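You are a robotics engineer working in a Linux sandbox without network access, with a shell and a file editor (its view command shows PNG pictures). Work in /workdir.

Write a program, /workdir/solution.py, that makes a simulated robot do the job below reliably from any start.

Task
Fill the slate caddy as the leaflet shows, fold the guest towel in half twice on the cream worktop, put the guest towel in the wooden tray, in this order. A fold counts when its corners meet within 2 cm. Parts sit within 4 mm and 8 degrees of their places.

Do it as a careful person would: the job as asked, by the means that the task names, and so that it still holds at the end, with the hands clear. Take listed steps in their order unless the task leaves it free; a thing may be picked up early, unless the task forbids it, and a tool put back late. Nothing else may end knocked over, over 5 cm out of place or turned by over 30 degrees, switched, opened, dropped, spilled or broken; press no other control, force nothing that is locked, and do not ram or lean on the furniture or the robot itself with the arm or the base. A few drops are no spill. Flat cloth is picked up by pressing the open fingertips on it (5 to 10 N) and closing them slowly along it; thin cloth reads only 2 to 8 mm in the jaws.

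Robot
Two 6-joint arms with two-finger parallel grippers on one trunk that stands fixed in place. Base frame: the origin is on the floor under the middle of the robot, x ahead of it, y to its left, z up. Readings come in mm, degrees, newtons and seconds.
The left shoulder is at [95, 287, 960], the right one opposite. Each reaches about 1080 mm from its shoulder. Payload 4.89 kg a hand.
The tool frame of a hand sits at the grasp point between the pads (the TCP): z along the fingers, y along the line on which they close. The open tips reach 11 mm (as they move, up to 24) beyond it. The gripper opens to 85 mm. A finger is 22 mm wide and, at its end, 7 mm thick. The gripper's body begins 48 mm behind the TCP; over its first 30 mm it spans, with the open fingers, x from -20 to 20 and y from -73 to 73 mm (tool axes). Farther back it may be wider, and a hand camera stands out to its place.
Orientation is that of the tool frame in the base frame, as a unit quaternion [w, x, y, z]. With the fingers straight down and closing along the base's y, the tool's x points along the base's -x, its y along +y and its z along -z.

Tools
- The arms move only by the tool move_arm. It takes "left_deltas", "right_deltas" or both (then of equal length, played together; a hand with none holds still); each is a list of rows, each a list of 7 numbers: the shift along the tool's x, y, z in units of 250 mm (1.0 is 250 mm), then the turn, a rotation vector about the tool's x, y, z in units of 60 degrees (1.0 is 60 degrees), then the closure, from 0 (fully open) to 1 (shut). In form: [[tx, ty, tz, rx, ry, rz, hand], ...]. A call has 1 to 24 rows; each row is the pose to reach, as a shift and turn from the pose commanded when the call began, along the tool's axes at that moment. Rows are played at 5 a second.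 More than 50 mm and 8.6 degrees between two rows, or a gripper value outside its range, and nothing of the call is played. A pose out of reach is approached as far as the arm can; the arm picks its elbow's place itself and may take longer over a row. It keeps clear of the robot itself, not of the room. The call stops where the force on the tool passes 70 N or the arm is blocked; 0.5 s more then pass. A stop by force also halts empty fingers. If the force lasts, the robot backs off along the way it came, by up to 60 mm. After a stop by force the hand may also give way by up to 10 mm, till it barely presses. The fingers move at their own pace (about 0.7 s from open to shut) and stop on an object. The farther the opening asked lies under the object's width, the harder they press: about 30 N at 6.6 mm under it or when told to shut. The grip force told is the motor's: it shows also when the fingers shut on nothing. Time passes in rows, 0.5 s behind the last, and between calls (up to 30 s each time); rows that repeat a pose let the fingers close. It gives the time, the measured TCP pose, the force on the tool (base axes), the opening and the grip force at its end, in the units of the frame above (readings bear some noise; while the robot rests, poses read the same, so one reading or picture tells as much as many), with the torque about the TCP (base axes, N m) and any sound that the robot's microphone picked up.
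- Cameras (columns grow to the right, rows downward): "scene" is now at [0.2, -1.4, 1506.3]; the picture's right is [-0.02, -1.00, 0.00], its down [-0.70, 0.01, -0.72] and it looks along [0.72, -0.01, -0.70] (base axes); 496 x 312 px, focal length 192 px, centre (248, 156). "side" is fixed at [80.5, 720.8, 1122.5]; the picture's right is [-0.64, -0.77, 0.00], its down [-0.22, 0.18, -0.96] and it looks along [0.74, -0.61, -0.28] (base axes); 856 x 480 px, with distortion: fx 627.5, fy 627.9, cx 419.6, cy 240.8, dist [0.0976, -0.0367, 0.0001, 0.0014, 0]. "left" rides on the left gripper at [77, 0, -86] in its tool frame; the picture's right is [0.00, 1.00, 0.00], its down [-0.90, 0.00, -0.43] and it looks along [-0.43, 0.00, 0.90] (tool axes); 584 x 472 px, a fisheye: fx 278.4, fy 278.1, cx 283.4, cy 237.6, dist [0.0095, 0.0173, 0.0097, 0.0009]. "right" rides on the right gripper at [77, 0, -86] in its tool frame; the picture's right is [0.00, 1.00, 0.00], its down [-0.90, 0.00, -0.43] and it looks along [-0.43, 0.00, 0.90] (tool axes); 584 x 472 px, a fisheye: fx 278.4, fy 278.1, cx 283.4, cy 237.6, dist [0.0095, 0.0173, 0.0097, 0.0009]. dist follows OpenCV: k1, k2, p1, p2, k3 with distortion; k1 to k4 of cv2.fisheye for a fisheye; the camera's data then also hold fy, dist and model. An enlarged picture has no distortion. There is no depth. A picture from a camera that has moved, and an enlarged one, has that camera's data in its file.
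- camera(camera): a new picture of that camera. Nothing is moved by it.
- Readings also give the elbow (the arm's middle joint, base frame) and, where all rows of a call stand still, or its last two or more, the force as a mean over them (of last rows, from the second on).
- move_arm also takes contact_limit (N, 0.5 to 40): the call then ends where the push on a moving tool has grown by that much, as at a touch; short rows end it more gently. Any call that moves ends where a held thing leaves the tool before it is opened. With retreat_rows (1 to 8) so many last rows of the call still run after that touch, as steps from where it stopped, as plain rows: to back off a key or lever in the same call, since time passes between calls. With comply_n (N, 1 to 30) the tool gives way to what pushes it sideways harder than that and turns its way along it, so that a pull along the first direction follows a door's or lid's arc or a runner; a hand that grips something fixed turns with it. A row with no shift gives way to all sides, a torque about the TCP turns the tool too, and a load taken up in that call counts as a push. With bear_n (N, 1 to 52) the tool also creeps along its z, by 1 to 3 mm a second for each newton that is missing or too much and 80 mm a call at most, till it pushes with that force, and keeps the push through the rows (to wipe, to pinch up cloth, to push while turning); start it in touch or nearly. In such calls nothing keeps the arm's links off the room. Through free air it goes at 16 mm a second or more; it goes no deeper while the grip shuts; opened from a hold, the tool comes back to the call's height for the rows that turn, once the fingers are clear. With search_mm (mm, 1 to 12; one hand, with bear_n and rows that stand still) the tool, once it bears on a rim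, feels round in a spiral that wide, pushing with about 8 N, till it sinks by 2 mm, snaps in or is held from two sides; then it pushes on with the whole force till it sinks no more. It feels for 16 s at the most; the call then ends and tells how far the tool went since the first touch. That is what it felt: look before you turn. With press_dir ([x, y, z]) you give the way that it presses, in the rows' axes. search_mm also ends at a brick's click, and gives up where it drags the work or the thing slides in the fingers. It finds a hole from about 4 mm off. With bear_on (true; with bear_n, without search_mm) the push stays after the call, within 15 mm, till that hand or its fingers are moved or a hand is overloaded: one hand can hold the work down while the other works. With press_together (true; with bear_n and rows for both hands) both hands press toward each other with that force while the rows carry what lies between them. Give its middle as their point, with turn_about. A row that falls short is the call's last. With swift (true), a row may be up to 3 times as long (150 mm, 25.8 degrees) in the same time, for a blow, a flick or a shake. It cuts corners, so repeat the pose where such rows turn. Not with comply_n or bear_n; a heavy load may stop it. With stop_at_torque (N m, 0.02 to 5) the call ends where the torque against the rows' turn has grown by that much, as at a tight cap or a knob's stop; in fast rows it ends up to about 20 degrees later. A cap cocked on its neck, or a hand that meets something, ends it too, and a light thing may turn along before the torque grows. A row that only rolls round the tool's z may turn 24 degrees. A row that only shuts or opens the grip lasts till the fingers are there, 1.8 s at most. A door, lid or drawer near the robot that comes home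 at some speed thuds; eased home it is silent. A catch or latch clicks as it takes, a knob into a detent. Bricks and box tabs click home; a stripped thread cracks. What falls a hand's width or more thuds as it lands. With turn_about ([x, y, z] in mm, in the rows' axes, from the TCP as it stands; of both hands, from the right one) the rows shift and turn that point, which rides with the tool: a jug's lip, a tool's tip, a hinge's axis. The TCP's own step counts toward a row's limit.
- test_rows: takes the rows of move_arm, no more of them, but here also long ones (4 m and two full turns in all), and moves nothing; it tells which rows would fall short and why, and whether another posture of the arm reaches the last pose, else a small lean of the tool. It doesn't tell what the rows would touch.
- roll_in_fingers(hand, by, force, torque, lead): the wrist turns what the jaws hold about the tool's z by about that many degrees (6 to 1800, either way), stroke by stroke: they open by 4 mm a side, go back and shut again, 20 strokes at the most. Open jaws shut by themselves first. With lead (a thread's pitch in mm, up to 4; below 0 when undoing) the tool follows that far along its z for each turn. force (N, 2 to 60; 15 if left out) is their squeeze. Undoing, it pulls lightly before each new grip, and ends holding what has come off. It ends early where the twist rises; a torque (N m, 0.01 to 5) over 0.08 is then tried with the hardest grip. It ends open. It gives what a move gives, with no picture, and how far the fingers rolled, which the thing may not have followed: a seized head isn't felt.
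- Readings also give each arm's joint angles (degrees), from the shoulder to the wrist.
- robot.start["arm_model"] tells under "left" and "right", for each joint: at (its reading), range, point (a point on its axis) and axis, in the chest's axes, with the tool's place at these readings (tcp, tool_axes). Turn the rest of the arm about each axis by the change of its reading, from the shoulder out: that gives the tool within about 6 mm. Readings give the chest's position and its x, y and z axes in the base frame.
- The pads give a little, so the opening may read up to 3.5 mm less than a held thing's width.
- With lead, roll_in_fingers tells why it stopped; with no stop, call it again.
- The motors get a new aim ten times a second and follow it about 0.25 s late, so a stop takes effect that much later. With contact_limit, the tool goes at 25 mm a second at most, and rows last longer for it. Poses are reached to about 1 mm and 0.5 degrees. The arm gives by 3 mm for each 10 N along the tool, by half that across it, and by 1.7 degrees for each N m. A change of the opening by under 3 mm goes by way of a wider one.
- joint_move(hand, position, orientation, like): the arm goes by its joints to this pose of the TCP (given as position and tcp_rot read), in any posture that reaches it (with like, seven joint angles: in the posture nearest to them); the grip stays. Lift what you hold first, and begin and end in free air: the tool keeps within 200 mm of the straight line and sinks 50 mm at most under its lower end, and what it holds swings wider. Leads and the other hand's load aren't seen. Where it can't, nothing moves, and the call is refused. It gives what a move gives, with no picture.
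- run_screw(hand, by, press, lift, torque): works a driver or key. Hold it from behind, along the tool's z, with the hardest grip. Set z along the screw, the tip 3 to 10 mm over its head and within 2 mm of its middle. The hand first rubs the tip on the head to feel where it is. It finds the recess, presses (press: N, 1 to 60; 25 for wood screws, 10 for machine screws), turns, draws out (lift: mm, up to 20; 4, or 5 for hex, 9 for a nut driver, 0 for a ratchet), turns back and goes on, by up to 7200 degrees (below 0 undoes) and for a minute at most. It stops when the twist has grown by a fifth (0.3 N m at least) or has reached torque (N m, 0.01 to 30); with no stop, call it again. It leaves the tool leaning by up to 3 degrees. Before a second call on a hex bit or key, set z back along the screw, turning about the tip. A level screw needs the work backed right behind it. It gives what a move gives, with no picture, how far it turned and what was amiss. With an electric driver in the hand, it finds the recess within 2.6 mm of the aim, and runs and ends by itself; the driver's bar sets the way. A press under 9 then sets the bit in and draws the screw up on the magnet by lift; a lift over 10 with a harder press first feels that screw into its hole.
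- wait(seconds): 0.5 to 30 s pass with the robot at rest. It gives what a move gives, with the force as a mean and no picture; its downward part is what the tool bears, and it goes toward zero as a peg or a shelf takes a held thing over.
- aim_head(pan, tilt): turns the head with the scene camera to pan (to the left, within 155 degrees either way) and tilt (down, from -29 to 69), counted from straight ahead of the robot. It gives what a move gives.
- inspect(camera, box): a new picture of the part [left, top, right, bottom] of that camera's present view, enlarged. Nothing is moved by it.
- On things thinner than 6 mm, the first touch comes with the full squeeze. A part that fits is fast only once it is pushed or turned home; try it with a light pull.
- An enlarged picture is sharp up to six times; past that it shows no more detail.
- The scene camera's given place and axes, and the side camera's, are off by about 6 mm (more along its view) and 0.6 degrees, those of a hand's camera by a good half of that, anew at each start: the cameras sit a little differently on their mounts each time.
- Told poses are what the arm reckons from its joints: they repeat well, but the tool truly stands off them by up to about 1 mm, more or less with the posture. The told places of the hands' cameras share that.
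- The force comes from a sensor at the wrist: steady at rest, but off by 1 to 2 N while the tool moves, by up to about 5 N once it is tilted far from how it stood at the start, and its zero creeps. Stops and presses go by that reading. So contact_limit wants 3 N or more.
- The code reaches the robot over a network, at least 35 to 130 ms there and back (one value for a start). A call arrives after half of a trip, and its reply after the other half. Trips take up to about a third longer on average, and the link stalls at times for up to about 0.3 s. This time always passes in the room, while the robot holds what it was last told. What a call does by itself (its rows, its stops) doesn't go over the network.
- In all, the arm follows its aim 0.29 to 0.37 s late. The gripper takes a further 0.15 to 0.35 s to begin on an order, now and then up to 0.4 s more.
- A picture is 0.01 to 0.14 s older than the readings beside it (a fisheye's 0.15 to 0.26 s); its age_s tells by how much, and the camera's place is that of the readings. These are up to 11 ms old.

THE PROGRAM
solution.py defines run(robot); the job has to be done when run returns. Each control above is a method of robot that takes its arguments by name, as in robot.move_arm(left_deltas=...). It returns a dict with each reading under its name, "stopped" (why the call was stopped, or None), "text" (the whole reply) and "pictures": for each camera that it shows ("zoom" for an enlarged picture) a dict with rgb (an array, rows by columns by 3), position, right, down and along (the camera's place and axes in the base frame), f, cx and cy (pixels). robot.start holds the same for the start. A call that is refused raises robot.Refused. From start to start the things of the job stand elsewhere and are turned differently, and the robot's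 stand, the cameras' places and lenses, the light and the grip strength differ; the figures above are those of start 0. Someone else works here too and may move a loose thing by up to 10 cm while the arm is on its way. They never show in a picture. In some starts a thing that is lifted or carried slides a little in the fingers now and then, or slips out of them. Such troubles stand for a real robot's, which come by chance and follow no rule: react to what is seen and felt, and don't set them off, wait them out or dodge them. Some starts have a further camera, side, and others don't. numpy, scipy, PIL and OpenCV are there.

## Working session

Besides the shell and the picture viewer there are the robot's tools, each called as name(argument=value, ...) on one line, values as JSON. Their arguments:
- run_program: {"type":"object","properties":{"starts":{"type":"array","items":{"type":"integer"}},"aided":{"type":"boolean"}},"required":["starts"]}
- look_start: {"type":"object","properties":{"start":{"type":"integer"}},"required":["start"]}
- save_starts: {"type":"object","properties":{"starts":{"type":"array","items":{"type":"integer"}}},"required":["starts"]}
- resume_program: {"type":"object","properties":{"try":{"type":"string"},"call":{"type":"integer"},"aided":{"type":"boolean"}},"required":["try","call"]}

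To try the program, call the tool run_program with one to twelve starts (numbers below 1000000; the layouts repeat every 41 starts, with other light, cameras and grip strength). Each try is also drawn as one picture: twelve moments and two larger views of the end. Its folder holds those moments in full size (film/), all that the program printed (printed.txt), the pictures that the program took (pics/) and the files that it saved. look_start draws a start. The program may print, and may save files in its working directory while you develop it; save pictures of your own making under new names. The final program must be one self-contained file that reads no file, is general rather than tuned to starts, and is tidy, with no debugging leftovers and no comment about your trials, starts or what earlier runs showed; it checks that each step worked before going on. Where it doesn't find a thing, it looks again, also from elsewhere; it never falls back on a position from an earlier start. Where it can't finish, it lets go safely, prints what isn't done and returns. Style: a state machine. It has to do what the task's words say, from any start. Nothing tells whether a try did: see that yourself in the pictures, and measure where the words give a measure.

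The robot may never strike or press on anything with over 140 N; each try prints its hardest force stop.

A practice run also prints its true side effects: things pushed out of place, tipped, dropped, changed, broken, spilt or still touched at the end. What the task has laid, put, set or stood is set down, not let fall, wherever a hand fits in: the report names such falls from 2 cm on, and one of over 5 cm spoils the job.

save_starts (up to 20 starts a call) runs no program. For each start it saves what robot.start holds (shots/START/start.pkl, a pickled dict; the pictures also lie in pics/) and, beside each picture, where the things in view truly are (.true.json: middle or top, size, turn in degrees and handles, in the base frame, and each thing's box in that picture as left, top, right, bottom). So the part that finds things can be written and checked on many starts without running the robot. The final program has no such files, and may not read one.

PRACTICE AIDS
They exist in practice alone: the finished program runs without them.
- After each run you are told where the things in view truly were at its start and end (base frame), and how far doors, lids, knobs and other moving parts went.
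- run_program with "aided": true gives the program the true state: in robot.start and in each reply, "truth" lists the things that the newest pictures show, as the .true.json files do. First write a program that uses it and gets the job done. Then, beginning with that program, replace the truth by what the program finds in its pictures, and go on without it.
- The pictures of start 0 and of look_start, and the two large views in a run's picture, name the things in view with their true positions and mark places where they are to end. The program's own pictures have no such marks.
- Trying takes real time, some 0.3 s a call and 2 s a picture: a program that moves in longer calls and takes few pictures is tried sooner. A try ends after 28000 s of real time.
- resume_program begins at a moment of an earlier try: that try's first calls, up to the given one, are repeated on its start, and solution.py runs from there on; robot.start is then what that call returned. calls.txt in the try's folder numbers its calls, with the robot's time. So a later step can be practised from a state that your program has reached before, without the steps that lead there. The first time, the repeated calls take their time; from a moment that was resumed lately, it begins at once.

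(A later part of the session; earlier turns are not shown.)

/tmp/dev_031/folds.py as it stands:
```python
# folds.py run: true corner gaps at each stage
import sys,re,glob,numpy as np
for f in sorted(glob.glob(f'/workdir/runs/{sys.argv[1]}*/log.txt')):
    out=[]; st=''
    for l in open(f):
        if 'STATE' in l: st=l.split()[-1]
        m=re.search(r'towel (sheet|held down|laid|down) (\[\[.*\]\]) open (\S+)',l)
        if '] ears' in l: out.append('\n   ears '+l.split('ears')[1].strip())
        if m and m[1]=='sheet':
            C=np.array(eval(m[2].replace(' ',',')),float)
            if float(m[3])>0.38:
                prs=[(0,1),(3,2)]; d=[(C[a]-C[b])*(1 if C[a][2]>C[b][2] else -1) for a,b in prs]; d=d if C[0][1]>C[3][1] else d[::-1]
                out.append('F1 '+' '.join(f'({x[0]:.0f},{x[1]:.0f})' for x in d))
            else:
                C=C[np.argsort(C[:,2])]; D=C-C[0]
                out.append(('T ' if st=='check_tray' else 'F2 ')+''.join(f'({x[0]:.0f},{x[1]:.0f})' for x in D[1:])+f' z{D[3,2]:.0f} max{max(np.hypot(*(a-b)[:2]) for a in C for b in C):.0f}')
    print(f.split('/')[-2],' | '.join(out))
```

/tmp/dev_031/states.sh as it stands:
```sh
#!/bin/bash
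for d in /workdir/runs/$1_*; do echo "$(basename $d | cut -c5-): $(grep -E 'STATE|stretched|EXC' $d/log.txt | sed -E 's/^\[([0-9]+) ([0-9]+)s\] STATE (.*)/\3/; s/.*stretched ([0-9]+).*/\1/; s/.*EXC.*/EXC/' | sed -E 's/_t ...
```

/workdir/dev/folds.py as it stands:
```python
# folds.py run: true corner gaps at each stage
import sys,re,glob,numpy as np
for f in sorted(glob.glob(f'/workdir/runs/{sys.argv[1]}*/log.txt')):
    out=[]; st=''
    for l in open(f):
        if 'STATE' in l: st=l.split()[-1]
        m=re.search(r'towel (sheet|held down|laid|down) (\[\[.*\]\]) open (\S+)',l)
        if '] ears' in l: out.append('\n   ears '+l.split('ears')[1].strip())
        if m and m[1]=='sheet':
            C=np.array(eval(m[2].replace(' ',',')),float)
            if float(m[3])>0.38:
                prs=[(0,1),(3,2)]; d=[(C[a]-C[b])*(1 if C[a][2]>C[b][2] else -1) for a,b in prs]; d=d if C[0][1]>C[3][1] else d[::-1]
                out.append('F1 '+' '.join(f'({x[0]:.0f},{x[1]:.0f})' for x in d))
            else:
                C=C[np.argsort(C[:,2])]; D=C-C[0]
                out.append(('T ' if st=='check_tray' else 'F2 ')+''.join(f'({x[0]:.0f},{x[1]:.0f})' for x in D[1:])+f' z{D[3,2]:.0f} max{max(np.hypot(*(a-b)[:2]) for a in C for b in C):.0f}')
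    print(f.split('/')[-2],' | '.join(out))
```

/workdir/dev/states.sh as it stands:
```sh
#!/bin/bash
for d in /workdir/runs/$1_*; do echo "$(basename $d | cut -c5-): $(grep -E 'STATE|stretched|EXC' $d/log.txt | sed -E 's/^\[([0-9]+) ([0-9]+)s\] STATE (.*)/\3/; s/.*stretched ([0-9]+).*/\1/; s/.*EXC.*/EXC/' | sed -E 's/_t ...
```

```bash
cd /workdir; dev/states.sh 034 | cut -c1-1500; python3 dev/folds.py 034
```

```text
start14:  choose_part pick_part carry_part insert_part release_part choose_part pick_part carry_part insert_part release_part choose_part pick_part carry_part insert_part release_part choose_part pick_part carry_part insert_part release_part choose_part pick_part carry_part insert_part release_part choose_part pick_part carry_part insert_part release_part choose_part check_caddy examine pick seek take HO seek take st 262 lay F1 chk slide chk F2 chk stow carry lay_in_tray check_tray check_caddy 
start15:  choose_part pick_part carry_part insert_part release_part take_stock choose_part pick_part EXC recover recover_part take_stock choose_part pick_part EXC recover recover_part take_stock choose_part pick_part EXC recover recover_part take_stock choose_part pick_part EXC recover recover_part take_stock choose_part pick_part EXC recover recover_part take_stock choose_part pick_part EXC recover recover_part take_stock choose_part pick_part EXC recover recover_part take_stock choose_part pick_part EXC recover recover_part take_stock choose_part pick_part EXC recover recover_part take_stock choose_part pick_part EXC recover recover_part take_stock choose_part pick_part EXC recover recover_part take_stock choose_part pick_part EXC recover recover_part take_stock choose_part pick_part EXC recover 
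start18:  choose_part pick_part carry_part insert_part release_part choose_part pick_part carry_part insert_part release_part choose_part pick_part carry_part insert_part release_part choose_part pick_part carry_part insert_part release_part choose_part pick_part carry_part insert_part release_part choose_part pick_part carry_part insert_part release_part choose_part check_caddy examine pick seek take HO seek take st 192 HO seek take seek drop pick seek drop pick seek take HO seek take st 257 HO seek take st 265 lay F1 chk slide chk 
start19:  choose_part pick_part carry_part insert_part release_part take_stock choose_part pick_part EXC recover recover_part take_stock choose_part pick_part EXC recover recover_part take_stock choose_part pick_part EXC recover recover_part take_stock choose_part pick_part EXC recover recover_part take_stock choose_part pick_part EXC recover recover_part take_stock choose_part pick_part EXC recover recover_part take_stock choose_part pick_part EXC recover recover_part take_stock choose_part pick_part EXC recover recover_part take_stock choose_part pick_part EXC recover recover_part take_stock choose_part pick_part EXC recover recover_part take_stock choose_part pick_part EXC recover recover_part take_stock choose_part pick_part EXC recover recover_part take_stock choose_part pick_part EXC recover 
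start2:  choose_part pick_part carry_part insert_part release_part choose_part pick_part carry_part stand_part take_stock choose_part pick_part carry_part insert_part release_part choose_part pick_part carry_part insert_part release_part choose_part pick_part carry_part insert_part release_part choose_part pick_part carry_part insert_part release_part choose_part pick_part carry_part insert_part release_part choose_part check_caddy examine pick seek take HO seek take st 262 lay F1 chk slide chk F2 chk stow carry lay_in_tray check_tray check_caddy 
start20:  choose_part pick_part carry_part insert_part release_part choose_part pick_part carry_part EXC recover recover_part take_stock choose_part pick_part carry_part insert_part release_part choose_part pick_part carry_part insert_part release_part choose_part pick_part carry_part insert_part release_part choose_part pick_part carry_part insert_part release_part choose_part pick_part carry_part insert_part release_part choose_part check_caddy examine pick seek take seek take drop pick seek drop pick seek drop pick seek drop pick seek drop pick 
start21:  choose_part pick_part carry_part insert_part release_part choose_part pick_part carry_part insert_part release_part choose_part pick_part carry_part insert_part release_part choose_part pick_part carry_part insert_part release_part choose_part pick_part carry_part insert_part release_part choose_part pick_part carry_part insert_part release_part choose_part check_caddy examine pick seek take HO seek take seek take st 196 HO seek take st 267 lay F1 chk slide chk F2 chk stow carry lay_in_tray check_tray check_caddy 
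start24:  choose_part pick_part carry_part insert_part release_part choose_part pick_part carry_part insert_part release_part choose_part pick_part carry_part insert_part release_part choose_part pick_part carry_part insert_part release_part choose_part pick_part carry_part insert_part release_part choose_part pick_part carry_part insert_part release_part choose_part check_caddy examine pick seek drop pick seek take HO seek take seek take st 204 HO seek take st 206 HO seek take seek take st 209 HO seek take seek take st 205 HO seek take 
start26:  choose_part pick_part carry_part insert_part release_part choose_part pick_part carry_part insert_part release_part choose_part pick_part carry_part insert_part release_part choose_part pick_part carry_part insert_part release_part choose_part pick_part carry_part insert_part release_part choose_part pick_part carry_part insert_part release_part choose_part check_caddy examine pick seek take HO seek take st 259 lay F1 chk slide chk F2 chk stow carry lay_in_tray check_tray check_caddy 
start27:  choose_part pick_part carry_part insert_part release_part choose_part pick_part carry_part insert_part release_part choose_part pick_part carry_part insert_part release_part choose_part pick_part carry_part insert_part release_part choose_part pick_part recover_part take_stock choose_part pick_part carry_part insert_part release_part choose_part pick_part carry_part insert_part release_part choose_part check_caddy examine pick seek take seek take HO seek take st 189 HO seek take st 206 HO seek take st 262 lay F1 chk slide chk F2 chk fold_anew pull_out drop pick seek drop pick seek take seek take HO seek 
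start28:  choose_part pick_part carry_part insert_part release_part choose_part pick_part carry_part insert_part release_part choose_part pick_part carry_part insert_part release_part choose_part pick_part carry_part insert_part release_part choose_part pick_part carry_part insert_part release_part choose_part pick_part carry_part insert_part release_part choose_part check_caddy examine pick seek take HO seek take st 258 lay F1 chk slide chk F2 chk stow carry lay_in_tray check_tray check_caddy 
start7:  choose_part pick_part carry_part insert_part release_part choose_part pick_part carry_part insert_part release_part choose_part pick_part carry_part insert_part release_part choose_part pick_part carry_part insert_part release_part choose_part pick_part carry_part insert_part release_part choose_part pick_part carry_part insert_part release_part choose_part check_caddy examine pick seek take HO seek take st 194 HO seek drop pick seek take HO seek take st 264 lay F1 chk slide chk F2 chk stow carry lay_in_tray check_tray check_caddy 
034_start14 F1 (-1,-2) (1,1) | F1 (-2,-2) (1,1) | F2 (-3,-3)(4,3)(-6,-10) z26 max16 | T (0,-1)(5,3)(-6,-13) z20 max19
034_start15 
034_start18 F1 (6,-2) (12,5)
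034_start19 
034_start2 F1 (3,-2) (1,2) | F1 (2,-2) (-0,2) | F2 (1,-2)(2,6)(-4,-2) z27 max10 | T (5,-1)(10,11)(4,1) z19 max15
034_start20 
034_start21 F1 (4,-0) (1,6) | F1 (3,-0) (-1,6) | F2 (2,-1)(-1,-4)(-8,-7) z29 max12 | T (7,1)(3,-1)(-3,-8) z21 max13
034_start24 
034_start26 F1 (4,-2) (-2,-1) | F1 (2,-2) (-4,-2) | F2 (2,-2)(1,3)(-1,-8) z29 max11 | T (6,-1)(7,5)(2,-8) z20 max14
034_start27 F1 (13,-0) (3,5) | F1 (13,-1) (-0,4) | F2 (13,0)(16,3)(5,-6) z27 max16
034_start28 F1 (3,-1) (-1,3) | F1 (2,-1) (-1,3) | F2 (1,-2)(-2,-3)(-6,-9) z28 max11 | T (7,2)(7,5)(5,-1) z28 max9
034_start7 F1 (6,-2) (10,1) | F1 (6,-2) (10,1) | F2 (6,-1)(-7,-9)(7,1) z14 max17 | T (11,-1)(-7,-15)(10,-1) z13 max23
```

```bash
cd /workdir; cat dev/a_base.py dev/f_grip.py
```

```text
from collections import Counter
from copy import copy
from functools import cached_property
from itertools import permutations

import cv2
import numpy as np
from scipy import ndimage
from scipy.optimize import least_squares
from scipy.spatial.distance import cdist
from scipy.spatial.transform import Rotation

HANDS = ("left", "right")
UP = np.array([0.0, 0.0, 1.0])


class Trouble(Exception):
    """A step did not work."""


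def unit(v):
    v = np.asarray(v, float)
    return v / max(np.linalg.norm(v), 1e-9)


def dist(a, b):
    return float(np.linalg.norm(np.asarray(a, float) - np.asarray(b, float)))


def heading(degrees):
    return np.array([np.cos(np.radians(degrees)), np.sin(np.radians(degrees))])


def bearing(v):
    return float(np.degrees(np.arctan2(v[1], v[0])))


def wrap(angle, period=360.0):
    return (angle + period / 2) % period - period / 2


def across(v):
    return np.array([-v[1], v[0]])


def at(xy, z):
    return np.array([xy[0], xy[1], z], float)


def turn(rotvec_degrees):
    return Rotation.from_rotvec(np.asarray(rotvec_degrees, float), degrees=True).as_matrix()


def spin(degrees):
    c, s = heading(degrees)
    return np.array([[c, -s, 0], [s, c, 0], [0, 0, 1.0]])


# ----------------------------------------------------------------------------
# Poses and kinematics
# ----------------------------------------------------------------------------

FINGERS_DOWN = np.diag([-1.0, 1.0, -1.0])
ARM_BASE = {"left": np.array([60.0, 420.0, 960.0]), "right": np.array([60.0, -420.0, 960.0])}
INWARD = {"left": -1.0, "right": 1.0}
UPPER_ARM, FOREARM, WRIST_SIDE, WRIST_OUT, WRIST_TO_TCP = 425.0, 392.1, 133.3, 99.7, 242.0
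CAMERA_ON_HAND = np.array([77.0, 0.0, -86.0])
FULL_OPENING = 85.0


class Pose:
    """A place of the TCP with the fingers' direction and opening.

    The fingers point down and are turned by yaw (at 0 they close along y and the hand's
    camera looks ahead); then they lean toward the level vector lean by its length in degrees.
    """

    def __init__(self, p, yaw=0.0, lean=(0.0, 0.0), gap=FULL_OPENING):
        self.p = np.array(p, float)
        self.yaw = float(yaw)
        self.lean = np.array(lean, float)
        self.gap = float(gap)

    @classmethod
    def from_matrix(cls, p, matrix, gap=FULL_OPENING):
        z = matrix[:, 2]
        lean = unit(z[:2]) * np.degrees(np.arccos(np.clip(-z[2], -1, 1)))
        level = turn([lean[1], -lean[0], 0]).T @ matrix
        return cls(p, bearing(-level[:, 0]), lean, gap)

    @property
    def R(self):
        return turn([self.lean[1], -self.lean[0], 0]) @ spin(self.yaw) @ FINGERS_DOWN

    @property
    def level(self):
        return np.linalg.norm(self.lean) > 62

    def but(self, **changes):
        values = dict(p=self.p, yaw=self.yaw, lean=self.lean, gap=self.gap)
        values.update(changes)
        return Pose(**values)

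    def moved(self, shift):
        return self.but(p=self.p + shift)

    def backed(self, length):
        return self.moved(-length * self.R[:, 2])

    def lifted(self, z):
        return self.but(p=at(self.p, z))

    def toward(self, other, t):
        return Pose(self.p + (other.p - self.p) * t, self.yaw + (other.yaw - self.yaw) * t,
                    self.lean + (other.lean - self.lean) * t, self.gap + (other.gap - self.gap) * t)


def outward(hand, p):
    """The direction, in degrees, in which the arm lies when its hand is over p."""
    d = np.asarray(p)[:2] - ARM_BASE[hand][:2]
    side = np.arcsin(min(1.0, WRIST_SIDE / np.linalg.norm(d)))
    return bearing(d) - INWARD[hand] * np.degrees(side)


def unwound(hand, p, yaw, period=360.0):
    """The equivalent yaw that twists the wrist least."""
    middle = outward(hand, p)
    return middle + wrap(yaw - middle, period)


def posture(hand, pose, spare=8.0):
    """The arm's joints in the base frame (elbow and three at the wrist), or None out of reach."""
    R, base = pose.R, ARM_BASE[hand]
    z = R[:, 2]
    wrist3 = pose.p - WRIST_TO_TCP * z
    if dist(wrist3[:2], base[:2]) < 2 * WRIST_SIDE:
        return None
    u = at(heading(outward(hand, wrist3)), 0)
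    n = at(across(u), 0)
    if abs(z @ n) > 0.94:
        return None
    axis = unit(np.cross(z, n))
    wrist2 = wrist3 - WRIST_OUT * axis
    wrist1 = wrist2 - INWARD[hand] * WRIST_SIDE * n
    r, h = (wrist1 - base) @ u, wrist1[2] - base[2]
    span = np.hypot(r, h)
    if not 200 < span < UPPER_ARM + FOREARM - spare:
        return None
    roll = np.degrees(np.arctan2(np.cross(axis, -R[:, 0]) @ z, -axis @ R[:, 0]))
    if abs(roll) > 168 or abs(pose.yaw - outward(hand, wrist3) + roll) > 90:
        return None
    rise = np.arctan2(h, r) + np.arccos((span ** 2 + UPPER_ARM ** 2 - FOREARM ** 2) / (2 * span * UPPER_ARM))
    elbow = base + UPPER_ARM * (np.cos(rise) * u + np.sin(rise) * UP)
    forearm = np.degrees(np.arctan2((wrist1 - elbow) @ u, (wrist1 - elbow)[2])) % 360
    if forearm + np.degrees(np.arctan2(axis[2], axis @ u)) > 269:
        return None
    return elbow, wrist1, wrist2, wrist3


def reachable(hand, *poses, spare=8.0):
    return all(posture(hand, pose, spare) is not None for pose in poses)


def within_reach(hand, pose, spare=10.0):
    """The pose, leant as little as it takes to reach it: outward or, if its fingers lie level, downward."""
    way = -unit(pose.lean) if pose.level else heading(outward(hand, pose.p))
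    for tilt in range(0, 62, 2):
        leant = pose.but(lean=pose.lean + way * tilt)
        if reachable(hand, leant, spare=spare):
            return leant
    raise Trouble(f"the {hand} hand does not reach {pose.p.round()}")


def limbs(hand, pose):
    """Balls (middles and radii) that cover the hand, the wrist and the forearm."""
    joints = posture(hand, pose, spare=0.0)
    if joints is None:
        return None
    elbow, wrist1, wrist2, wrist3 = joints
    x, y, z = pose.R.T
    half = pose.gap / 2 + 6
    rods = [(pose.p + 12 * z + side * half * y, pose.p - 45 * z + side * half * y, 13) for side in (-1, 1)]
    rods += [(pose.p - 70 * z - 52 * y, pose.p - 70 * z + 52 * y, 22),
             (pose.p - 105 * z, wrist3 - 20 * z, 45),
             (pose.p - 115 * z, pose.p + pose.R @ CAMERA_ON_HAND, 22),
             (wrist3, wrist2 + 20 * unit(wrist2 - wrist3), 48),
             (wrist2, wrist1 + 20 * unit(wrist1 - wrist2), 48),
             (wrist1, elbow, 48)]
    middles = np.concatenate([np.linspace(a, b, 10) for a, b, _ in rods])
    return middles, np.repeat([radius for _, _, radius in rods], 10)


def clearance(left, right):
    """The room between the two arms at these poses; negative if they meet or do not reach."""
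    a, b = limbs("left", left), limbs("right", right)
    if a is None or b is None:
        return -100.0
    return float((np.linalg.norm(a[0][:, None] - b[0][None], axis=2) - a[1][:, None] - b[1][None]).min())


def tip_length(gap):
    """How far the fingertips stand out beyond the TCP at this opening."""
    return float(np.interp(gap, [0, 20, 35, 51, 68, 85], [24.3, 23.9, 22.8, 20.5, 16.7, 11.0]))


# ----------------------------------------------------------------------------
# Moving
# ----------------------------------------------------------------------------

class Arms:
    """Turns poses in the base frame into the robot's rows and keeps its latest readings."""

    def __init__(self, robot):
        self.robot = robot
        self.readings = robot.start
        self.aim = {}
        for hand in HANDS:
            squeezing = self.readings[hand + "_finger_force"] > 3
            self.aim[hand] = self.measured(hand).but(gap=0 if squeezing else min(self.width(hand), FULL_OPENING))

    def measured(self, hand):
        w, x, y, z = self.readings[hand + "_tcp_rot"]
        pose = Pose.from_matrix(self.readings[hand + "_position"], Rotation.from_quat([x, y, z, w]).as_matrix())
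        return pose.but(yaw=unwound(hand, pose.p, pose.yaw), gap=self.width(hand))

    def width(self, hand):
        return self.readings[hand + "_grip_width"]

    def force(self, hand):
        return np.array(self.readings[hand + "_force"])

    def wait(self, seconds):
        self.readings = self.robot.wait(seconds=seconds)

    def is_off(self, hand):
        pose, aim = self.measured(hand), self.aim[hand]
        return dist(pose.p, aim.p) > 25 or Rotation.from_matrix(pose.R.T @ aim.R).magnitude() > 0.12

    def resync(self, hand):
        """Takes the measured pose as the one from which the next rows count."""
        pose, old = self.measured(hand), self.aim[hand]
        self.aim[hand] = pose.but(yaw=old.yaw + wrap(pose.yaw - old.yaw), gap=old.gap)

    def play(self, rows, **options):
        """Plays lists of poses, one pose a row. Returns why it was stopped, or None."""
        count = max(len(poses) for poses in rows.values())
        rows = {hand: poses + poses[-1:] * (count - len(poses)) for hand, poses in rows.items()}
        for first in range(0, count, 24):
            deltas = {}
            for hand, poses in rows.items():
                origin, back = self.aim[hand].p, self.aim[hand].R.T
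                deltas[hand + "_deltas"] = [
                    [*(back @ (pose.p - origin) / 250).tolist(),
                     *(Rotation.from_matrix(back @ pose.R).as_rotvec(degrees=True) / 60).tolist(),
                     float(np.clip(1 - pose.gap / FULL_OPENING, 0, 1))] for pose in poses[first:first + 24]]
            self.readings = self.robot.move_arm(**deltas, **options)
            stopped = self.readings["stopped"]
            yielding = "bear_n" in options
            short = False
            for hand, poses in rows.items():
                self.aim[hand] = poses[first:first + 24][-1]
                short |= self.is_off(hand) and not (stopped or yielding)
                self.resync(hand)
            if short:
                note('SHORT',self.readings['text'][:330]) #dev
                raise Trouble("an arm fell short of its pose")
            if stopped:
                return stopped
        return None

    def move(self, goals, step=46.0, rows=1, hold=0, **options):
        """Moves hands together along straight legs; goals holds a pose or a list of poses for each hand."""
        legs = {hand: [self.aim[hand]] + (way if isinstance(way, list) else [way]) for hand, way in goals.items()}
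        count = max(len(way) for way in legs.values())
        legs = {hand: way + way[-1:] * (count - len(way)) for hand, way in legs.items()}
        played = {hand: [] for hand in legs}
        for k in range(1, count):
            n = rows
            for way in legs.values():
                a, b = way[k - 1], way[k]
                angle = np.hypot(b.yaw - a.yaw, dist(a.lean, b.lean))
                n = max(n, int(np.ceil(dist(a.p, b.p) / step)), int(np.ceil(angle / 7.5)))
            for hand, way in legs.items():
                played[hand] += [way[k - 1].toward(way[k], j / n) for j in range(1, n + 1)]
        return self.play({hand: poses + poses[-1:] * hold for hand, poses in played.items()}, **options)


# ----------------------------------------------------------------------------
# Choosing how to hold a part
# ----------------------------------------------------------------------------

HOVER = 85.0
TRAVEL_Z = 925.0


def hand_points(pose):
    """Points on the outside of the fingers, the gripper's body and its camera."""
    half = pose.gap / 2
    points = [(a * wide, side * (half + b * thick), z)
              for z, wide, thick in ((tip_length(pose.gap), 11, 7), (8, 11, 8), (-4, 11, 10), (-16, 11, 16),
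                                     (-30, 14, 26), (-48, 20, 33))
              for a in (-1, 0, 1) for b in (0, 0.5, 1) for side in (-1, 1)]
    points += [(x, y, z) for x in (-20, 20) for y in range(-60, 61, 20) for z in (-48, -75)]
    points += [(*(42 * heading(angle)), z) for angle in range(0, 360, 30) for z in (-90, -130, -170)]
    points += [CAMERA_ON_HAND + (x, y, z) for x in (-20, 0, 20) for y in (-20, 0, 20) for z in (-20, 8)]
    return np.array(points) @ pose.R.T + pose.p


def room_for(pose, things):
    """The least distance from the hand to the worktop and to these things."""
    points = hand_points(pose)
    return min([points[:, 2].min() - TABLE_Z] + [thing.room(points).min() for thing in things])


class Grip:
    """How a part lies in the hand: its foot p and its axes R in the tool's frame."""

    def __init__(self, part, height, pitch, flat=False):
        self.R = (spin(90 * flat) @ turn([0, pitch, 0]) @ FINGERS_DOWN).T
        self.p = -self.R @ (UP * height)
        self.width = part.size[0 if flat else 1]

    def hand_pose(self, hand, p, R):
        """The pose at which the hand holds the part with its foot at p and with the axes R."""
        tool = R @ self.R.T
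        pose = Pose.from_matrix(p - tool @ self.p, tool, min(self.width + 17, FULL_OPENING))
        return pose.but(yaw=unwound(hand, pose.p, pose.yaw))

    def carry(self, part, pose):
        part.p, part.R = pose.p + pose.R @ self.p, pose.R @ self.R


def like_axes(part, R):
    """The axes that leave the part looking as it does with R."""
    return [R @ spin(twist) for twist in range(0, 360, 15 if isinstance(part, Bottle) else 180)]


def best_axes(hand, grip, p, choices, things):
    """Of these axes for a part at p, those at which the hand is most at ease: (cost, axes)."""
    best = (np.inf, None)
    for R in choices:
        pose = grip.hand_pose(hand, p, R)
        cost = np.linalg.norm(pose.lean) / 8 + (abs(pose.yaw - outward(hand, pose.p)) / 100) ** 2
        if cost < best[0] and abs(pose.R[2, 1]) < 0.05 and reachable(hand, pose, pose.moved(UP * HOVER)):
            room = min(room_for(pose.moved(UP * rise), things) for rise in (0, 20, 40))
            cost += max(0.0, 9 - room) ** 2 / 8
            if room > 2.5 and cost < best[0]:
                best = (cost, R)
    return best


def plan_grip(hand, part, goal, goal_choices, things, flat=False):
    """The best way to take the part to the goal: (cost, grip, its axes here)."""
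    best = (np.inf, None, None)
    high, low = min(part.size[2] - 8, 56.0), min(part.size[2] - 16, 48.0)
    for pitch in sorted(range(-90, 91, 5), key=abs):
        for height in (high, low):
            extra = 0.5 * (height == low)
            if abs(pitch) / 8 + extra >= best[0]:
                continue
            grip = Grip(part, height, pitch, flat)
            there, _ = best_axes(hand, grip, goal, goal_choices, things)
            if there + extra < best[0]:
                here, axes = best_axes(hand, grip, part.p, like_axes(part, part.R), things)
                if here + there + extra < best[0]:
                    best = (here + there + extra, grip, axes)
    return best
```

```bash
cd /workdir; cat dev/g_caddy.py
```

```text
# ----------------------------------------------------------------------------
# States: surveying the worktop and filling the caddy
# ----------------------------------------------------------------------------

PARK = {"left": Pose([300, 740, 1060], 50), "right": Pose([330, -660, 1060], -30)}
READY = {"left": Pose([540, 300, 1060]), "right": Pose([540, -300, 1060])}
FILLER = "left"


class Scene:
    """What is known of the things, and the means to learn more and to move."""

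    def __init__(self, robot):
        self.robot, self.arms = robot, Arms(robot)
        self.eyes = Eyes(robot, self.arms)
        self.caddy, self.tray, self.leaflet, self.worktop = Caddy(), Tray(), Leaflet(), Worktop()
        self.parts = [Thing("dental kit", (18, 30, 85), 0.5), Thing("soap", (24, 46, 60), 1.5),
                      *map(Bottle, ("shower gel", "lotion", "conditioner", "shampoo"))]
        self.seated = []
        self.cloth = np.zeros((1, 3))
        self.surveyed, self.folds, self.stowed = False, 0, False

    def things(self, *but):
        """The rigid things whose places are known."""
        return [thing for thing in (self.caddy, self.tray, self.leaflet, *self.parts)
                if thing.p is not None and thing not in but]

    def seat(self, part):
        """Where the part's foot belongs."""
        return self.caddy.world(self.caddy.seat(self.parts.index(part)))

    def settle_seated(self):
        self.caddy.fill({self.parts.index(part): part for part in self.seated})
        for part in self.seated:
            part.p, part.R = self.seat(part), self.caddy.R

    def track_caddy(self, views):
        """Seeks the caddy in views that show most of it."""
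        trust = track(views, self.caddy, self.things(*self.seated))
        self.settle_seated()
        note('track caddy',trust,S.err(self.caddy)) #dev
        return trust > SURE

    def follow_caddy(self, view):
        """Measures the caddy in a close view. Returns whether it is still about where it was."""
        before = self.caddy.p, self.caddy.R
        trust = follow([view], self.caddy, self.things(*self.seated), least=0.1)
        note(' caddy',trust,'moved',dist(before[0],self.caddy.p),S.err(self.caddy)) #dev
        if trust < 0.88:
            self.caddy.p, self.caddy.R = before
        self.settle_seated()
        return trust >= 0.88

    def travel(self, goals, z=TRAVEL_Z, **options):
        """Moves hands to their goals over the tops of the things, and lets them come to rest."""
        ways = {}
        for hand, goal in goals.items():
            now = self.arms.aim[hand]
            ways[hand] = [within_reach(hand, pose.lifted(max(pose.p[2], z))) for pose in (now, goal)] + [goal]
        stopped = self.arms.move(ways, hold=2, **options)
        if stopped:
            raise Trouble(stopped)

    def park(self, *hands):
        """Takes the hands out of the head's view; one that lies level first backs off and rights itself."""
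        for hand in hands or HANDS:
            now = self.arms.aim[hand]
            if now.level:
                way = [within_reach(hand, now.backed(45).lifted(max(z, now.backed(45).p[2]))) for z in (0, 880)]
                self.arms.move({hand: way + [READY[hand].but(gap=now.gap)]}, step=30)
        self.travel({hand: PARK[hand].but(gap=self.arms.aim[hand].gap) for hand in hands or HANDS}, z=1000)


class Survey(Scene):
    def overlook(self):
        """Looks over the whole worktop with the head and finds the caddy and the tray again. Returns the view."""
        self.park()
        view = self.eyes.worktop()
        S.keep('stock',view) #dev
        track([view], self.tray, self.things())
        if not self.track_caddy([view]):
            self.look_around(self.caddy)
            self.settle_seated()
            self.park()
        return view

    def survey(self):
        """Finds the caddy and the tray with the head."""
        self.park()
        self.eyes.aim_head(pan=0, tilt=42)
        view = self.eyes.worktop()
        self.eyes.area = worktop_area(view)
        for thing in (self.caddy, self.tray):
            trust = find([view], thing, self.things())
            note('coarse',thing.name,trust,S.err(thing)) #dev
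            if trust < 0.35:
                thing.p = None
                self.look_around(thing)
        return self.calibrate_hands

    def look_around(self, thing):
        """Seeks a thing with the hands' cameras, from one place after another."""
        for hand, x, y, yaw in (("left", 760, 480, 0), ("left", 760, 220, 0), ("right", 760, -60, 0),
                                ("right", 760, -360, 0), ("left", 800, 330, 70), ("left", 800, 400, -70)):
            self.park(*(other for other in HANDS if other != hand))
            self.travel({hand: within_reach(hand, Pose([x, y, 1000], yaw))})
            before = thing.p, thing.R
            trust = find([self.eyes.hand(hand)], thing, self.things())
            note('look_around',thing.name,trust,S.err(thing)) #dev
            if trust > SURE:
                return
            thing.p, thing.R = before
        thing.p = None
        raise Trouble(f"the {thing.name} is nowhere to be seen")

    def calibrate_hands(self):
        """Learns how each hand's camera sits from several views of the caddy or the tray."""
        targets = {"left": self.caddy, "right": self.tray}
        views = {hand: [] for hand in HANDS}
        for dx, dy, z, yaw in ((-10, 0, 1000, 0), (-20, -30, 910, -80), (-10, 0, 930, 0), (-20, 30, 910, 80)):
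            self.travel({hand: within_reach(hand, Pose(at(thing.middle[:2] + (dx, dy), z), yaw))
                         for hand, thing in targets.items()}, z=z)
            for hand, thing in targets.items():
                views[hand].append(self.eyes.hand(hand))
                if len(views[hand]) == 1:
                    find(views[hand], thing, self.things())
        for hand, thing in targets.items():
            camera, slide = self.eyes.cameras[hand], slider(thing)

            def place(x):
                slide(x[:3])
                camera.error = x[3:]

            _, matches = fit([(view, thing) for view in views[hand]], place, [4, 4, 1] + [4] * 3 + [0.4] * 3,
                          (12, 7, 4, 2, 1.5, 1.5))
            note('cal',hand,camera.error,[m.support() for m in matches],S.err(thing)) #dev
            if min(match.support() for match in matches) < LIKELY:
                camera.error = np.zeros(6)
                return self.survey
        self.measure_front(views["left"][:1] + views["right"])
        return self.calibrate_head

    def measure_front(self, views):
        """Finds the worktop's front edge, which shows against the floor from above."""
        def support(x):
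            self.worktop.put_front(x)
            return sum(Match(view, self.worktop, 1.5).support() for view in views)

        rough = max(np.arange(-25.0, 60.0, 1.5) + self.eyes.area[0, 0], key=support)
        fit([(view, self.worktop) for view in views], lambda x: self.worktop.put_front(rough + x[0]), [3.0], (2, 1.5))
        self.eyes.area = np.array([[self.worktop.front, self.eyes.area[0, 1]], self.eyes.area[1]])
        note('front',self.worktop.front) #dev

    def calibrate_head(self):
        """Learns how the head's camera sits from what the hands have measured."""
        self.park()
        view, camera = self.eyes.worktop(), self.eyes.cameras["scene"]
        known = (self.caddy, self.tray)
        places = [(thing.p, thing.R) for thing in known]
        for thing in known:
            find([view], thing, [], thing.R[:, 0])
        seen = view.project(np.vstack([thing.world(thing.inside()) for thing in known]))
        for thing, place in zip(known, places):
            thing.p, thing.R = place
        points, spread = np.vstack([thing.world(thing.inside()) for thing in known]), np.repeat([7.0, 0.6], 3)

        def misfit(x):
            camera.error = x
            return np.r_[(view.project(points) - seen).ravel() / 4, x / spread]

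        rough = least_squares(misfit, np.zeros(6)).x
        _, matches = fit([(view, thing) for thing in (*known, self.worktop)],
                      lambda x: setattr(camera, "error", rough + x), spread, (6, 4, 2, 1.5, 1.5))
        note('cal head',camera.error,[m.support() for m in matches]) #dev
        if min(match.support() for match in matches[:2]) < LIKELY:
            camera.error = np.zeros(6)
            return self.survey
        self.read_leaflet(view)
        self.note_parts(view)
        self.surveyed = True
        return self.choose_part

    def read_leaflet(self, view):
        """Puts the bottles in the order that the leaflet's strip shows, counted from the slots."""
        if find([view], self.leaflet, self.things()) < 0.4:
            self.look_around(self.leaflet)
        close = self.eyes.zoom(self.leaflet.world(self.leaflet.on_sheet(-60, 80)), 420)
        trust = track([close], self.leaflet, self.things())
        around = 7.5 * heading(np.arange(0, 360, 20))
        rings = [self.leaflet.world(self.leaflet.on_sheet(y + around[0], 50.5 + around[1])) for y in Leaflet.RINGS]
        tints = [unit(close.sample(close.project(points), close.tints)[:, :2].mean(axis=0)) for points in rings]
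        self.parts[2:] = max(permutations(self.parts[2:]), key=lambda order: sum(
            unit(TINTS[part.name]) @ tint for part, tint in zip(order, tints)))
        note('leaflet',trust,S.err(self.leaflet),[p.name for p in self.parts[2:]],[unit(TINTS[p.name])@t for p,t in zip(self.parts[2:],tints)]) #dev

    def note_parts(self, view):
        """Updates the places of the cloth and of the parts that are not in the caddy; the pale soap comes last."""
        for pixels in patches(view.coloured("towel") & view.work_area)[:1]:
            self.cloth = view.on_level(pixels[::20], TABLE_Z + 15)
        for part in sorted(self.parts, key=lambda part: part.name == "soap"):
            if part not in self.seated:
                trust = track([view], part, self.things())
                note(' part',part.name,trust,S.err(part)) #dev
                if trust < LIKELY:
                    part.p = None


class Filling(Survey):
    RIM = 20.0
    grip = axes = spot = None

    @property
    def part(self):
        """The part whose turn it is."""
        return next((part for part in self.parts if part not in self.seated), None)

    def take_stock(self):
        self.note_parts(self.overlook())
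        return self.choose_part

    def choose_part(self):
        if self.part is None:
            return self.check_caddy
        if self.part.p is None:
            self.look_around(self.part)
        return self.pick_part

    def plan(self):
        """Chooses a grip that takes the part to its seat or, failing that, to a spot from which to take it anew."""
        part, others = self.part, self.things(self.part)
        cost, self.grip, axes = plan_grip(FILLER, part, self.seat(part), like_axes(part, self.caddy.R), others)
        if self.grip is None:
            spot, ways = self.free_spot()
            cost, self.grip, axes = min((plan_grip(FILLER, part, spot, ways, others, flat) for flat in (False, True)),
                                        key=lambda plan: plan[0])
            note('via spot',spot) #dev
        if self.grip is None:
            raise Trouble(f"there is no way to take the {part.name}")
        pose = self.grip.hand_pose(FILLER, part.p, axes)
        note('plan',part.name,cost,'lean',pose.lean,'yaw',pose.yaw) #dev
        return pose

    def free_spot(self):
        """A spot on the bare worktop, in easy reach and far from the things, and the ways to stand there."""
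        (front, _), (_, left) = self.eyes.area
        spots = np.mgrid[front + 70:840:15, 50:left - 80:15, TABLE_Z:TABLE_Z + 1].reshape(3, -1).T
        room = np.min([thing.room(spots) for thing in self.things(self.part)]
                      + [cdist(spots, self.cloth).min(axis=1)], axis=0)
        spot = spots[np.argmax(np.minimum(room, 110) - 0.05 * np.abs(spots[:, 0] - 740))]
        return spot, [spin(outward(FILLER, spot) + yaw) for yaw in range(0, 360, 30)]

    def hover(self):
        """Brings the hand over the part till a picture from there shows it in place. Returns the pose to grip it."""
        part = self.part
        for _ in range(4):
            self.travel({FILLER: self.plan().moved(UP * HOVER)})
            view, planned = self.eyes.hand(FILLER), part.middle
            trust = track([view], part, self.things())
            note('hover',trust,'moved',dist(part.middle,planned),S.err(part)); S.keep('hover '+part.name,view,trust<0.85 or dist(part.middle,planned)>10) #dev
            if trust < LIKELY:
                break
            if dist(part.middle, planned) < 10:
                pose, now = self.plan(), self.arms.aim[FILLER]
                if dist(pose.p[:2], now.p[:2]) < 10 and abs(pose.yaw - now.yaw) < 35:
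                    return pose
        part.p = None
        return None

    def pick_part(self):
        arms, pose = self.arms, self.hover()
        if pose is None:
            return self.take_stock
        arms.move({FILLER: [pose.moved(UP * 70), pose.moved(UP * 58)]})
        if arms.move({FILLER: pose}, contact_limit=4):
            note('pick touched',arms.aim[FILLER].p-pose.p,S.err(self.part)) #dev
            arms.move({FILLER: pose.moved(UP * HOVER)})
            return self.take_stock
        arms.move({FILLER: pose.but(gap=0)})
        note('closed',arms.width(FILLER),arms.force(FILLER),'off',arms.aim[FILLER].p-pose.p,S.err(self.part)) #dev
        if not self.holding():
            arms.move({FILLER: pose})
            arms.move({FILLER: pose.moved(UP * HOVER)})
            return self.take_stock
        stopped = arms.move({FILLER: [pose.but(gap=0).moved(UP * rise) for rise in (8, HOVER)]}, step=30, hold=1)
        return self.carry_part if self.holding() and not stopped else self.recover_part

    def holding(self):
        return -5 < self.arms.width(FILLER) - self.grip.width < 2.5

    def carried_to(self, p, R):
        return self.grip.hand_pose(FILLER, p, R).but(gap=0)

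    def over_seat(self, height):
        return self.carried_to(self.seat(self.part) + UP * height, self.caddy.R @ self.axes)

    def height_over_seat(self):
        self.grip.carry(self.part, self.arms.measured(FILLER))
        return self.part.p[2] - self.seat(self.part)[2]

    def carry_part(self):
        """Takes the held part over its seat, if the grip allows it to go in."""
        part = self.part
        _, R = best_axes(FILLER, self.grip, self.seat(part), like_axes(part, self.caddy.R), self.things(part))
        if R is None:
            return self.stand_part
        self.axes = self.caddy.R.T @ R
        self.travel({FILLER: within_reach(FILLER, self.over_seat(100))})
        return self.insert_part

    def check_grip(self, view, may_slide=True):
        """Measures how the part lies between the fingers, where it may have slid and turned."""
        part, grip, pose = self.part, self.grip, self.arms.measured(FILLER)
        p, R = grip.p, grip.R
        ways = np.array([np.cross([0, 1, 0], R[:, 2]), [0, 1, 0], R[:, 2]])

        def place(x):
            swing = turn([0, x[3], 0])
            grip.p, grip.R = swing @ (p + x[:3] @ ways), swing @ R
            grip.carry(part, pose)

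        x, (match,) = refit([(view, part)], place, (2.0, 0.3, 0.001, 3.0), self.things())
        best = (match.snugness() + 0.08, match.support(), x)
        for slide in (-3.0, -8.0, -15.0) if may_slide else ():
            start = np.array([0, 0, slide, 0])
            x, (match,) = refit([(view, part)], lambda x: place(start + x), (3.0, 0.5, 4.0, 6.0), self.things())
            if slide + x[2] < -1.5 and match.snugness() > best[0]:
                best = (match.snugness(), match.support(), start + x)
        place(best[2])
        note(' in hand',best[2],best[1],best[0],'err',S.err(part)) #dev
        return best[1] > 0.5

    def line_up(self, may_slide=True):
        """Measures the caddy and the held part. Returns the state that deals with what is amiss, or None."""
        if not self.holding():
            return self.recover_part
        self.grip.carry(self.part, self.arms.measured(FILLER))
        view = self.eyes.hand(FILLER)
        S.keep('insert '+self.part.name,view,True) #dev
        if not self.check_grip(view, may_slide):
            return self.stand_part
        return None if self.follow_caddy(view) else self.seek_caddy

    def seek_caddy(self):
        """Takes the held part out of the head's view and finds the caddy again."""
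        (front, _), (_, left) = self.eyes.area
        now = self.arms.aim[FILLER]
        aside = Pose([front + 90, min(left - 70, 620), TRAVEL_Z], 0, (0, 0), now.gap)
        self.travel({FILLER: aside})
        self.grip.carry(self.part, self.arms.measured(FILLER))
        view = self.eyes.worktop()
        S.keep('seek caddy',view) #dev
        if not self.holding():
            return self.recover_part
        return self.carry_part if self.track_caddy([view]) else self.stand_part

    def insert_part(self):
        """Lines the part up by eye and lowers it; from the rim it lines it up anew, and at last it feels its way."""
        arms = self.arms
        for height in (self.RIM + 14, self.RIM + 3):
            remedy = self.line_up()
            if remedy:
                return remedy
            arms.move({FILLER: self.over_seat(height)}, step=25, hold=2)
        for attempt in range(3):
            arms.move({FILLER: self.over_seat(-7)}, contact_limit=5)
            if attempt and self.height_over_seat() > 7:
                press = (arms.aim[FILLER].R.T @ -UP).tolist()
                arms.move({FILLER: arms.aim[FILLER]}, rows=3, bear_n=8, search_mm=4, press_dir=press)
            height = self.height_over_seat()
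            note('down',self.part.p-self.seat(self.part),arms.force(FILLER),S.err(self.part)) #dev
            if height < 7 or not self.holding():
                return self.release_part
            on_rim = abs(height - self.RIM) < 6
            if on_rim:
                self.grip.p = self.grip.p + self.grip.R[:, 2] * (self.RIM - 0.3 - height)
            remedy = self.line_up(may_slide=not on_rim)
            arms.move({FILLER: arms.aim[FILLER].moved(UP * (self.RIM + 3 - min(height, self.RIM)))})
            if remedy:
                return remedy
            arms.move({FILLER: self.over_seat(self.RIM + 3)}, hold=2)
        return self.stand_part

    def let_go(self):
        pose = self.arms.aim[FILLER].but(gap=min(self.grip.width + 14, FULL_OPENING))
        self.arms.move({FILLER: pose})
        self.arms.move({FILLER: pose.moved(UP * 45)}, step=30)
        self.arms.move({FILLER: within_reach(FILLER, pose.moved(UP * HOVER))}, hold=2)

    def is_seated(self, view, part):
        """Whether the view shows the part upright in its seat."""
        seat, R = self.seat(part), self.caddy.R

        def place(x):
            part.p, part.R = seat + x[:3], turn([x[3], x[4], 0]) @ R

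        x, matches = refit([(view, part)], place, (0.5, 0.5, 3.0, 1.0, 1.0), self.things())
        note(' seated?',part.name,x,matches[0].support(),matches[0].share_in_view,likeness(view,part,self.things()),S.err(part)) #dev
        return (matches[0].support() > LIKELY and likeness(view, part, self.things()) > 0.25
                and np.linalg.norm(x[:3]) < 4.5 and np.hypot(*x[3:]) < 6)

    def confirm(self, part):
        """Looks at a seated part from close above, and strikes it off if it does not sit right."""
        view = self.eyes.hand(FILLER)
        S.keep('seated '+part.name,view,False) #dev
        self.follow_caddy(view)
        if not self.is_seated(view, part):
            self.seated.remove(part)
            part.p = None
        self.settle_seated()
        return part in self.seated

    def release_part(self):
        part = self.part
        self.let_go()
        self.seated.append(part)
        self.settle_seated()
        return self.choose_part if self.confirm(part) else self.take_stock

    def stand_part(self):
        """Stands the part on a free spot, to take it anew."""
        part, (spot, ways) = self.part, self.free_spot()
        _, R = best_axes(FILLER, self.grip, spot, ways, self.things(part))
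        if R is None:
            raise Trouble(f"there is no way to put the {part.name} down")
        self.travel({FILLER: self.carried_to(spot + UP * 60, R)})
        if not self.holding():
            return self.recover_part
        self.check_grip(self.eyes.hand(FILLER))
        self.arms.move({FILLER: self.carried_to(spot + UP * 35, R)})
        self.arms.move({FILLER: self.carried_to(spot - UP * 10, R)}, contact_limit=4)
        part.rest(spot[:2], R)
        self.let_go()
        return self.take_stock

    def recover_part(self):
        """Goes on after a mishap: with the part if it is still held, else by looking for it."""
        self.arms.wait(1.0)
        now = self.arms.aim[FILLER]
        note('RECOVER',self.arms.width(FILLER),self.part and S.err(self.part)) #dev
        self.arms.move({FILLER: within_reach(FILLER, now.lifted(max(now.p[2], 880)))}, step=25)
        return self.carry_part if self.grip and self.holding() and now.gap == 0 else self.take_stock

    def check_caddy(self):
        """Checks each part with the head and, where that leaves a doubt, with the hand's camera."""
        view = self.overlook()
        for part in self.parts:
            good = self.is_seated(view, part)
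            self.settle_seated()
            if not good:
                above = at(self.seat(part), 885)
                self.travel({FILLER: within_reach(FILLER, Pose(above, outward(FILLER, above)))})
                if not self.confirm(part):
                    return self.take_stock
        return None if self.stowed else self.examine_towel
```

```bash
cd /workdir; head -70 runs/034_start15/log.txt | cut -c1-260; ls runs/034_start15 | head -40
```

```text
[0 0s] STATE survey
[6 5s] coarse caddy 1.00 e[8.14 8.34 0.00] y0.9
[6 5s] coarse tray 1.00 @[781.5 -435.0 751.0]
[6 5s] STATE calibrate_hands
[18 24s] cal left [0.29 -0.18 1.12 -0.18 -0.25 0.04] [1.00 1.00 1.00 0.98] e[-0.58 -1.01 0.00] y0.1
[18 24s] cal right [-2.99 -2.07 4.97 -0.41 0.20 -0.02] [1.00 1.00 1.00 1.00] @[769.7 -433.9 751.0]
[18 24s] front 595.2
[18 24s] STATE calibrate_head
[22 30s] cal head [6.23 3.67 13.9 -0.17 0.04 0.55] [1.00 1.00 1.00]
[23 30s] leaflet 1.00 e[-1.37 0.65 -0.50] y-0.1 [shower gel lotion conditioner shampoo] [1.00 1.00 1.00 0.99]
[23 30s]  part dental kit 0.93 e[0.19 -1.01 0.50] y3.1
[23 30s]  part shower gel 0.93 e[0.77 -0.97 0.00]
[23 30s]  part lotion 0.90 e[-0.22 -1.86 0.00]
[23 30s]  part conditioner 0.95 e[0.64 -1.55 0.00]
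[23 30s]  part shampoo 0.97 e[0.31 -0.91 0.00]
[23 30s]  part soap 0.97 e[-0.34 -1.57 0.00] y0.6
[23 30s] STATE choose_part
[23 30s] STATE pick_part
[23 30s] plan dental kit 0.78 lean [0.00 0.00] yaw 79.1
[25 40s] hover 0.98 moved 1.16 e[-0.12 0.11 0.50] y0.5
[25 40s] plan dental kit 0.73 lean [0.00 0.00] yaw 76.5
[28 46s] closed 29.2 [-0.10 -0.50 0.10] off [-0.28 -1.01 0.00] e[-0.12 0.11 -0.50] y-0.5
[29 47s] STATE carry_part
[30 50s] STATE insert_part
[31 50s]  in hand [1.26 -0.04 -0.00 -0.04] 0.96 0.86 err e[0.86 -0.28 -0.40] y-0.3
[31 50s]  caddy 1.00 moved 1.27 e[-1.30 0.03 0.00] y-0.1
[33 52s]  in hand [-1.05 0.13 -13.1 -4.38] 0.65 0.84 err e[0.99 0.19 -13.0] y0.2 TILT1
[33 52s]  caddy 1.00 moved 0.20 e[-1.09 0.03 0.00] y0.1
[35 56s] down [0.21 0.00 6.28] [0.50 -0.50 1.60] e[0.53 -0.00 -13.2] y-0.3 TILT4
[35 56s] STATE release_part
[39 60s]  caddy 1.00 moved 0.41 e[-0.88 -0.33 0.00] y0.1
[39 60s]  seated? dental kit [0.07 -0.04 0.43 0.39 0.49] 0.45 0.81 0.82 e[-33.9 -17.7 19.9] y0.1 TILT119
[39 60s] STATE take_stock
[44 66s] track caddy 0.98 e[-0.28 -0.99 0.00] y0.3
[44 66s]  part dental kit 0.54 none
[44 66s]  part shower gel 0.95 e[0.71 -1.06 0.00]
[44 66s]  part lotion 0.86 e[-0.18 -1.93 0.00]
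[44 66s]  part conditioner 0.97 e[0.63 -1.58 0.00]
[44 66s]  part shampoo 0.96 e[0.22 -0.96 0.00]
[44 66s]  part soap 0.99 e[-0.29 -1.80 0.00] y-0.0
[44 66s] STATE choose_part
[47 75s] look_around dental kit 0.85 e[0.66 -10.1 -20.0] y8.9 TILT119 lying
[47 75s] STATE pick_part
[47 75s] via spot [740.2 530.0 740.0]
[47 75s] EXC t call last):
  File "solution.py", line 2272, in run
    state = state()
  File "solution.py", line 1366, in pick_part
    arms, pose = self.arms, self.hover()
                            ~~~~~~~~~~^^
  File "solution.py", line 1352, in hover
    self.travel({FILLER: self.plan().moved(UP * HOVER)})
                         ~~~~~~~~~^^
  File "solution.py", line 1334, in plan
    raise Trouble(f"there is no way to take the {part.name}")
<run_path>.Trouble: there is no way to take the dental kit

[47 75s] STATE recover
[47 75s] STATE recover_part
[48 79s] RECOVER 85.1 e[0.66 -10.1 -20.0] y8.9 TILT119 lying
[49 80s] STATE take_stock
[53 84s] track caddy 0.98 e[-0.27 -0.88 0.00] y0.4
[53 84s]  part dental kit 0.66 e[5.35 -14.8 -14.0] y-71.8 TILT119 lying
[53 84s]  part shower gel 0.96 e[0.69 -0.95 0.00]
[53 84s]  part lotion 0.87 e[-0.20 -1.77 0.00]
[53 84s]  part conditioner 0.96 e[0.65 -1.47 0.00]
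[53 84s]  part shampoo 0.95 e[0.26 -0.85 0.00]
[53 84s]  part soap 0.99 e[-0.31 -1.64 0.00] y-0.0
[53 84s] STATE choose_part
[53 84s] STATE pick_part
calls.txt
film
film.png
log.txt
pics
printed.txt
snap_0000.pkl
snap_0006.pkl
snap_0018.pkl
snap_0023.pkl
snap_0029.pkl
snap_0030.pkl
snap_0035.pkl
snap_0039.pkl
snap_0044.pkl
snap_0047.pkl
snap_0049.pkl
snap_0053.pkl
snap_0055.pkl
snap_0059.pkl
snap_0061.pkl
snap_0065.pkl
snap_0067.pkl
snap_0071.pkl
snap_0073.pkl
snap_0077.pkl
snap_0080.pkl
snap_0082.pkl
snap_0086.pkl
snap_0089.pkl
snap_0091.pkl
snap_0095.pkl
snap_0098.pkl
snap_0100.pkl
snap_0104.pkl
snap_0106.pkl
snap_0110.pkl
snap_0112.pkl
snap_0116.pkl
snap_0118.pkl
```

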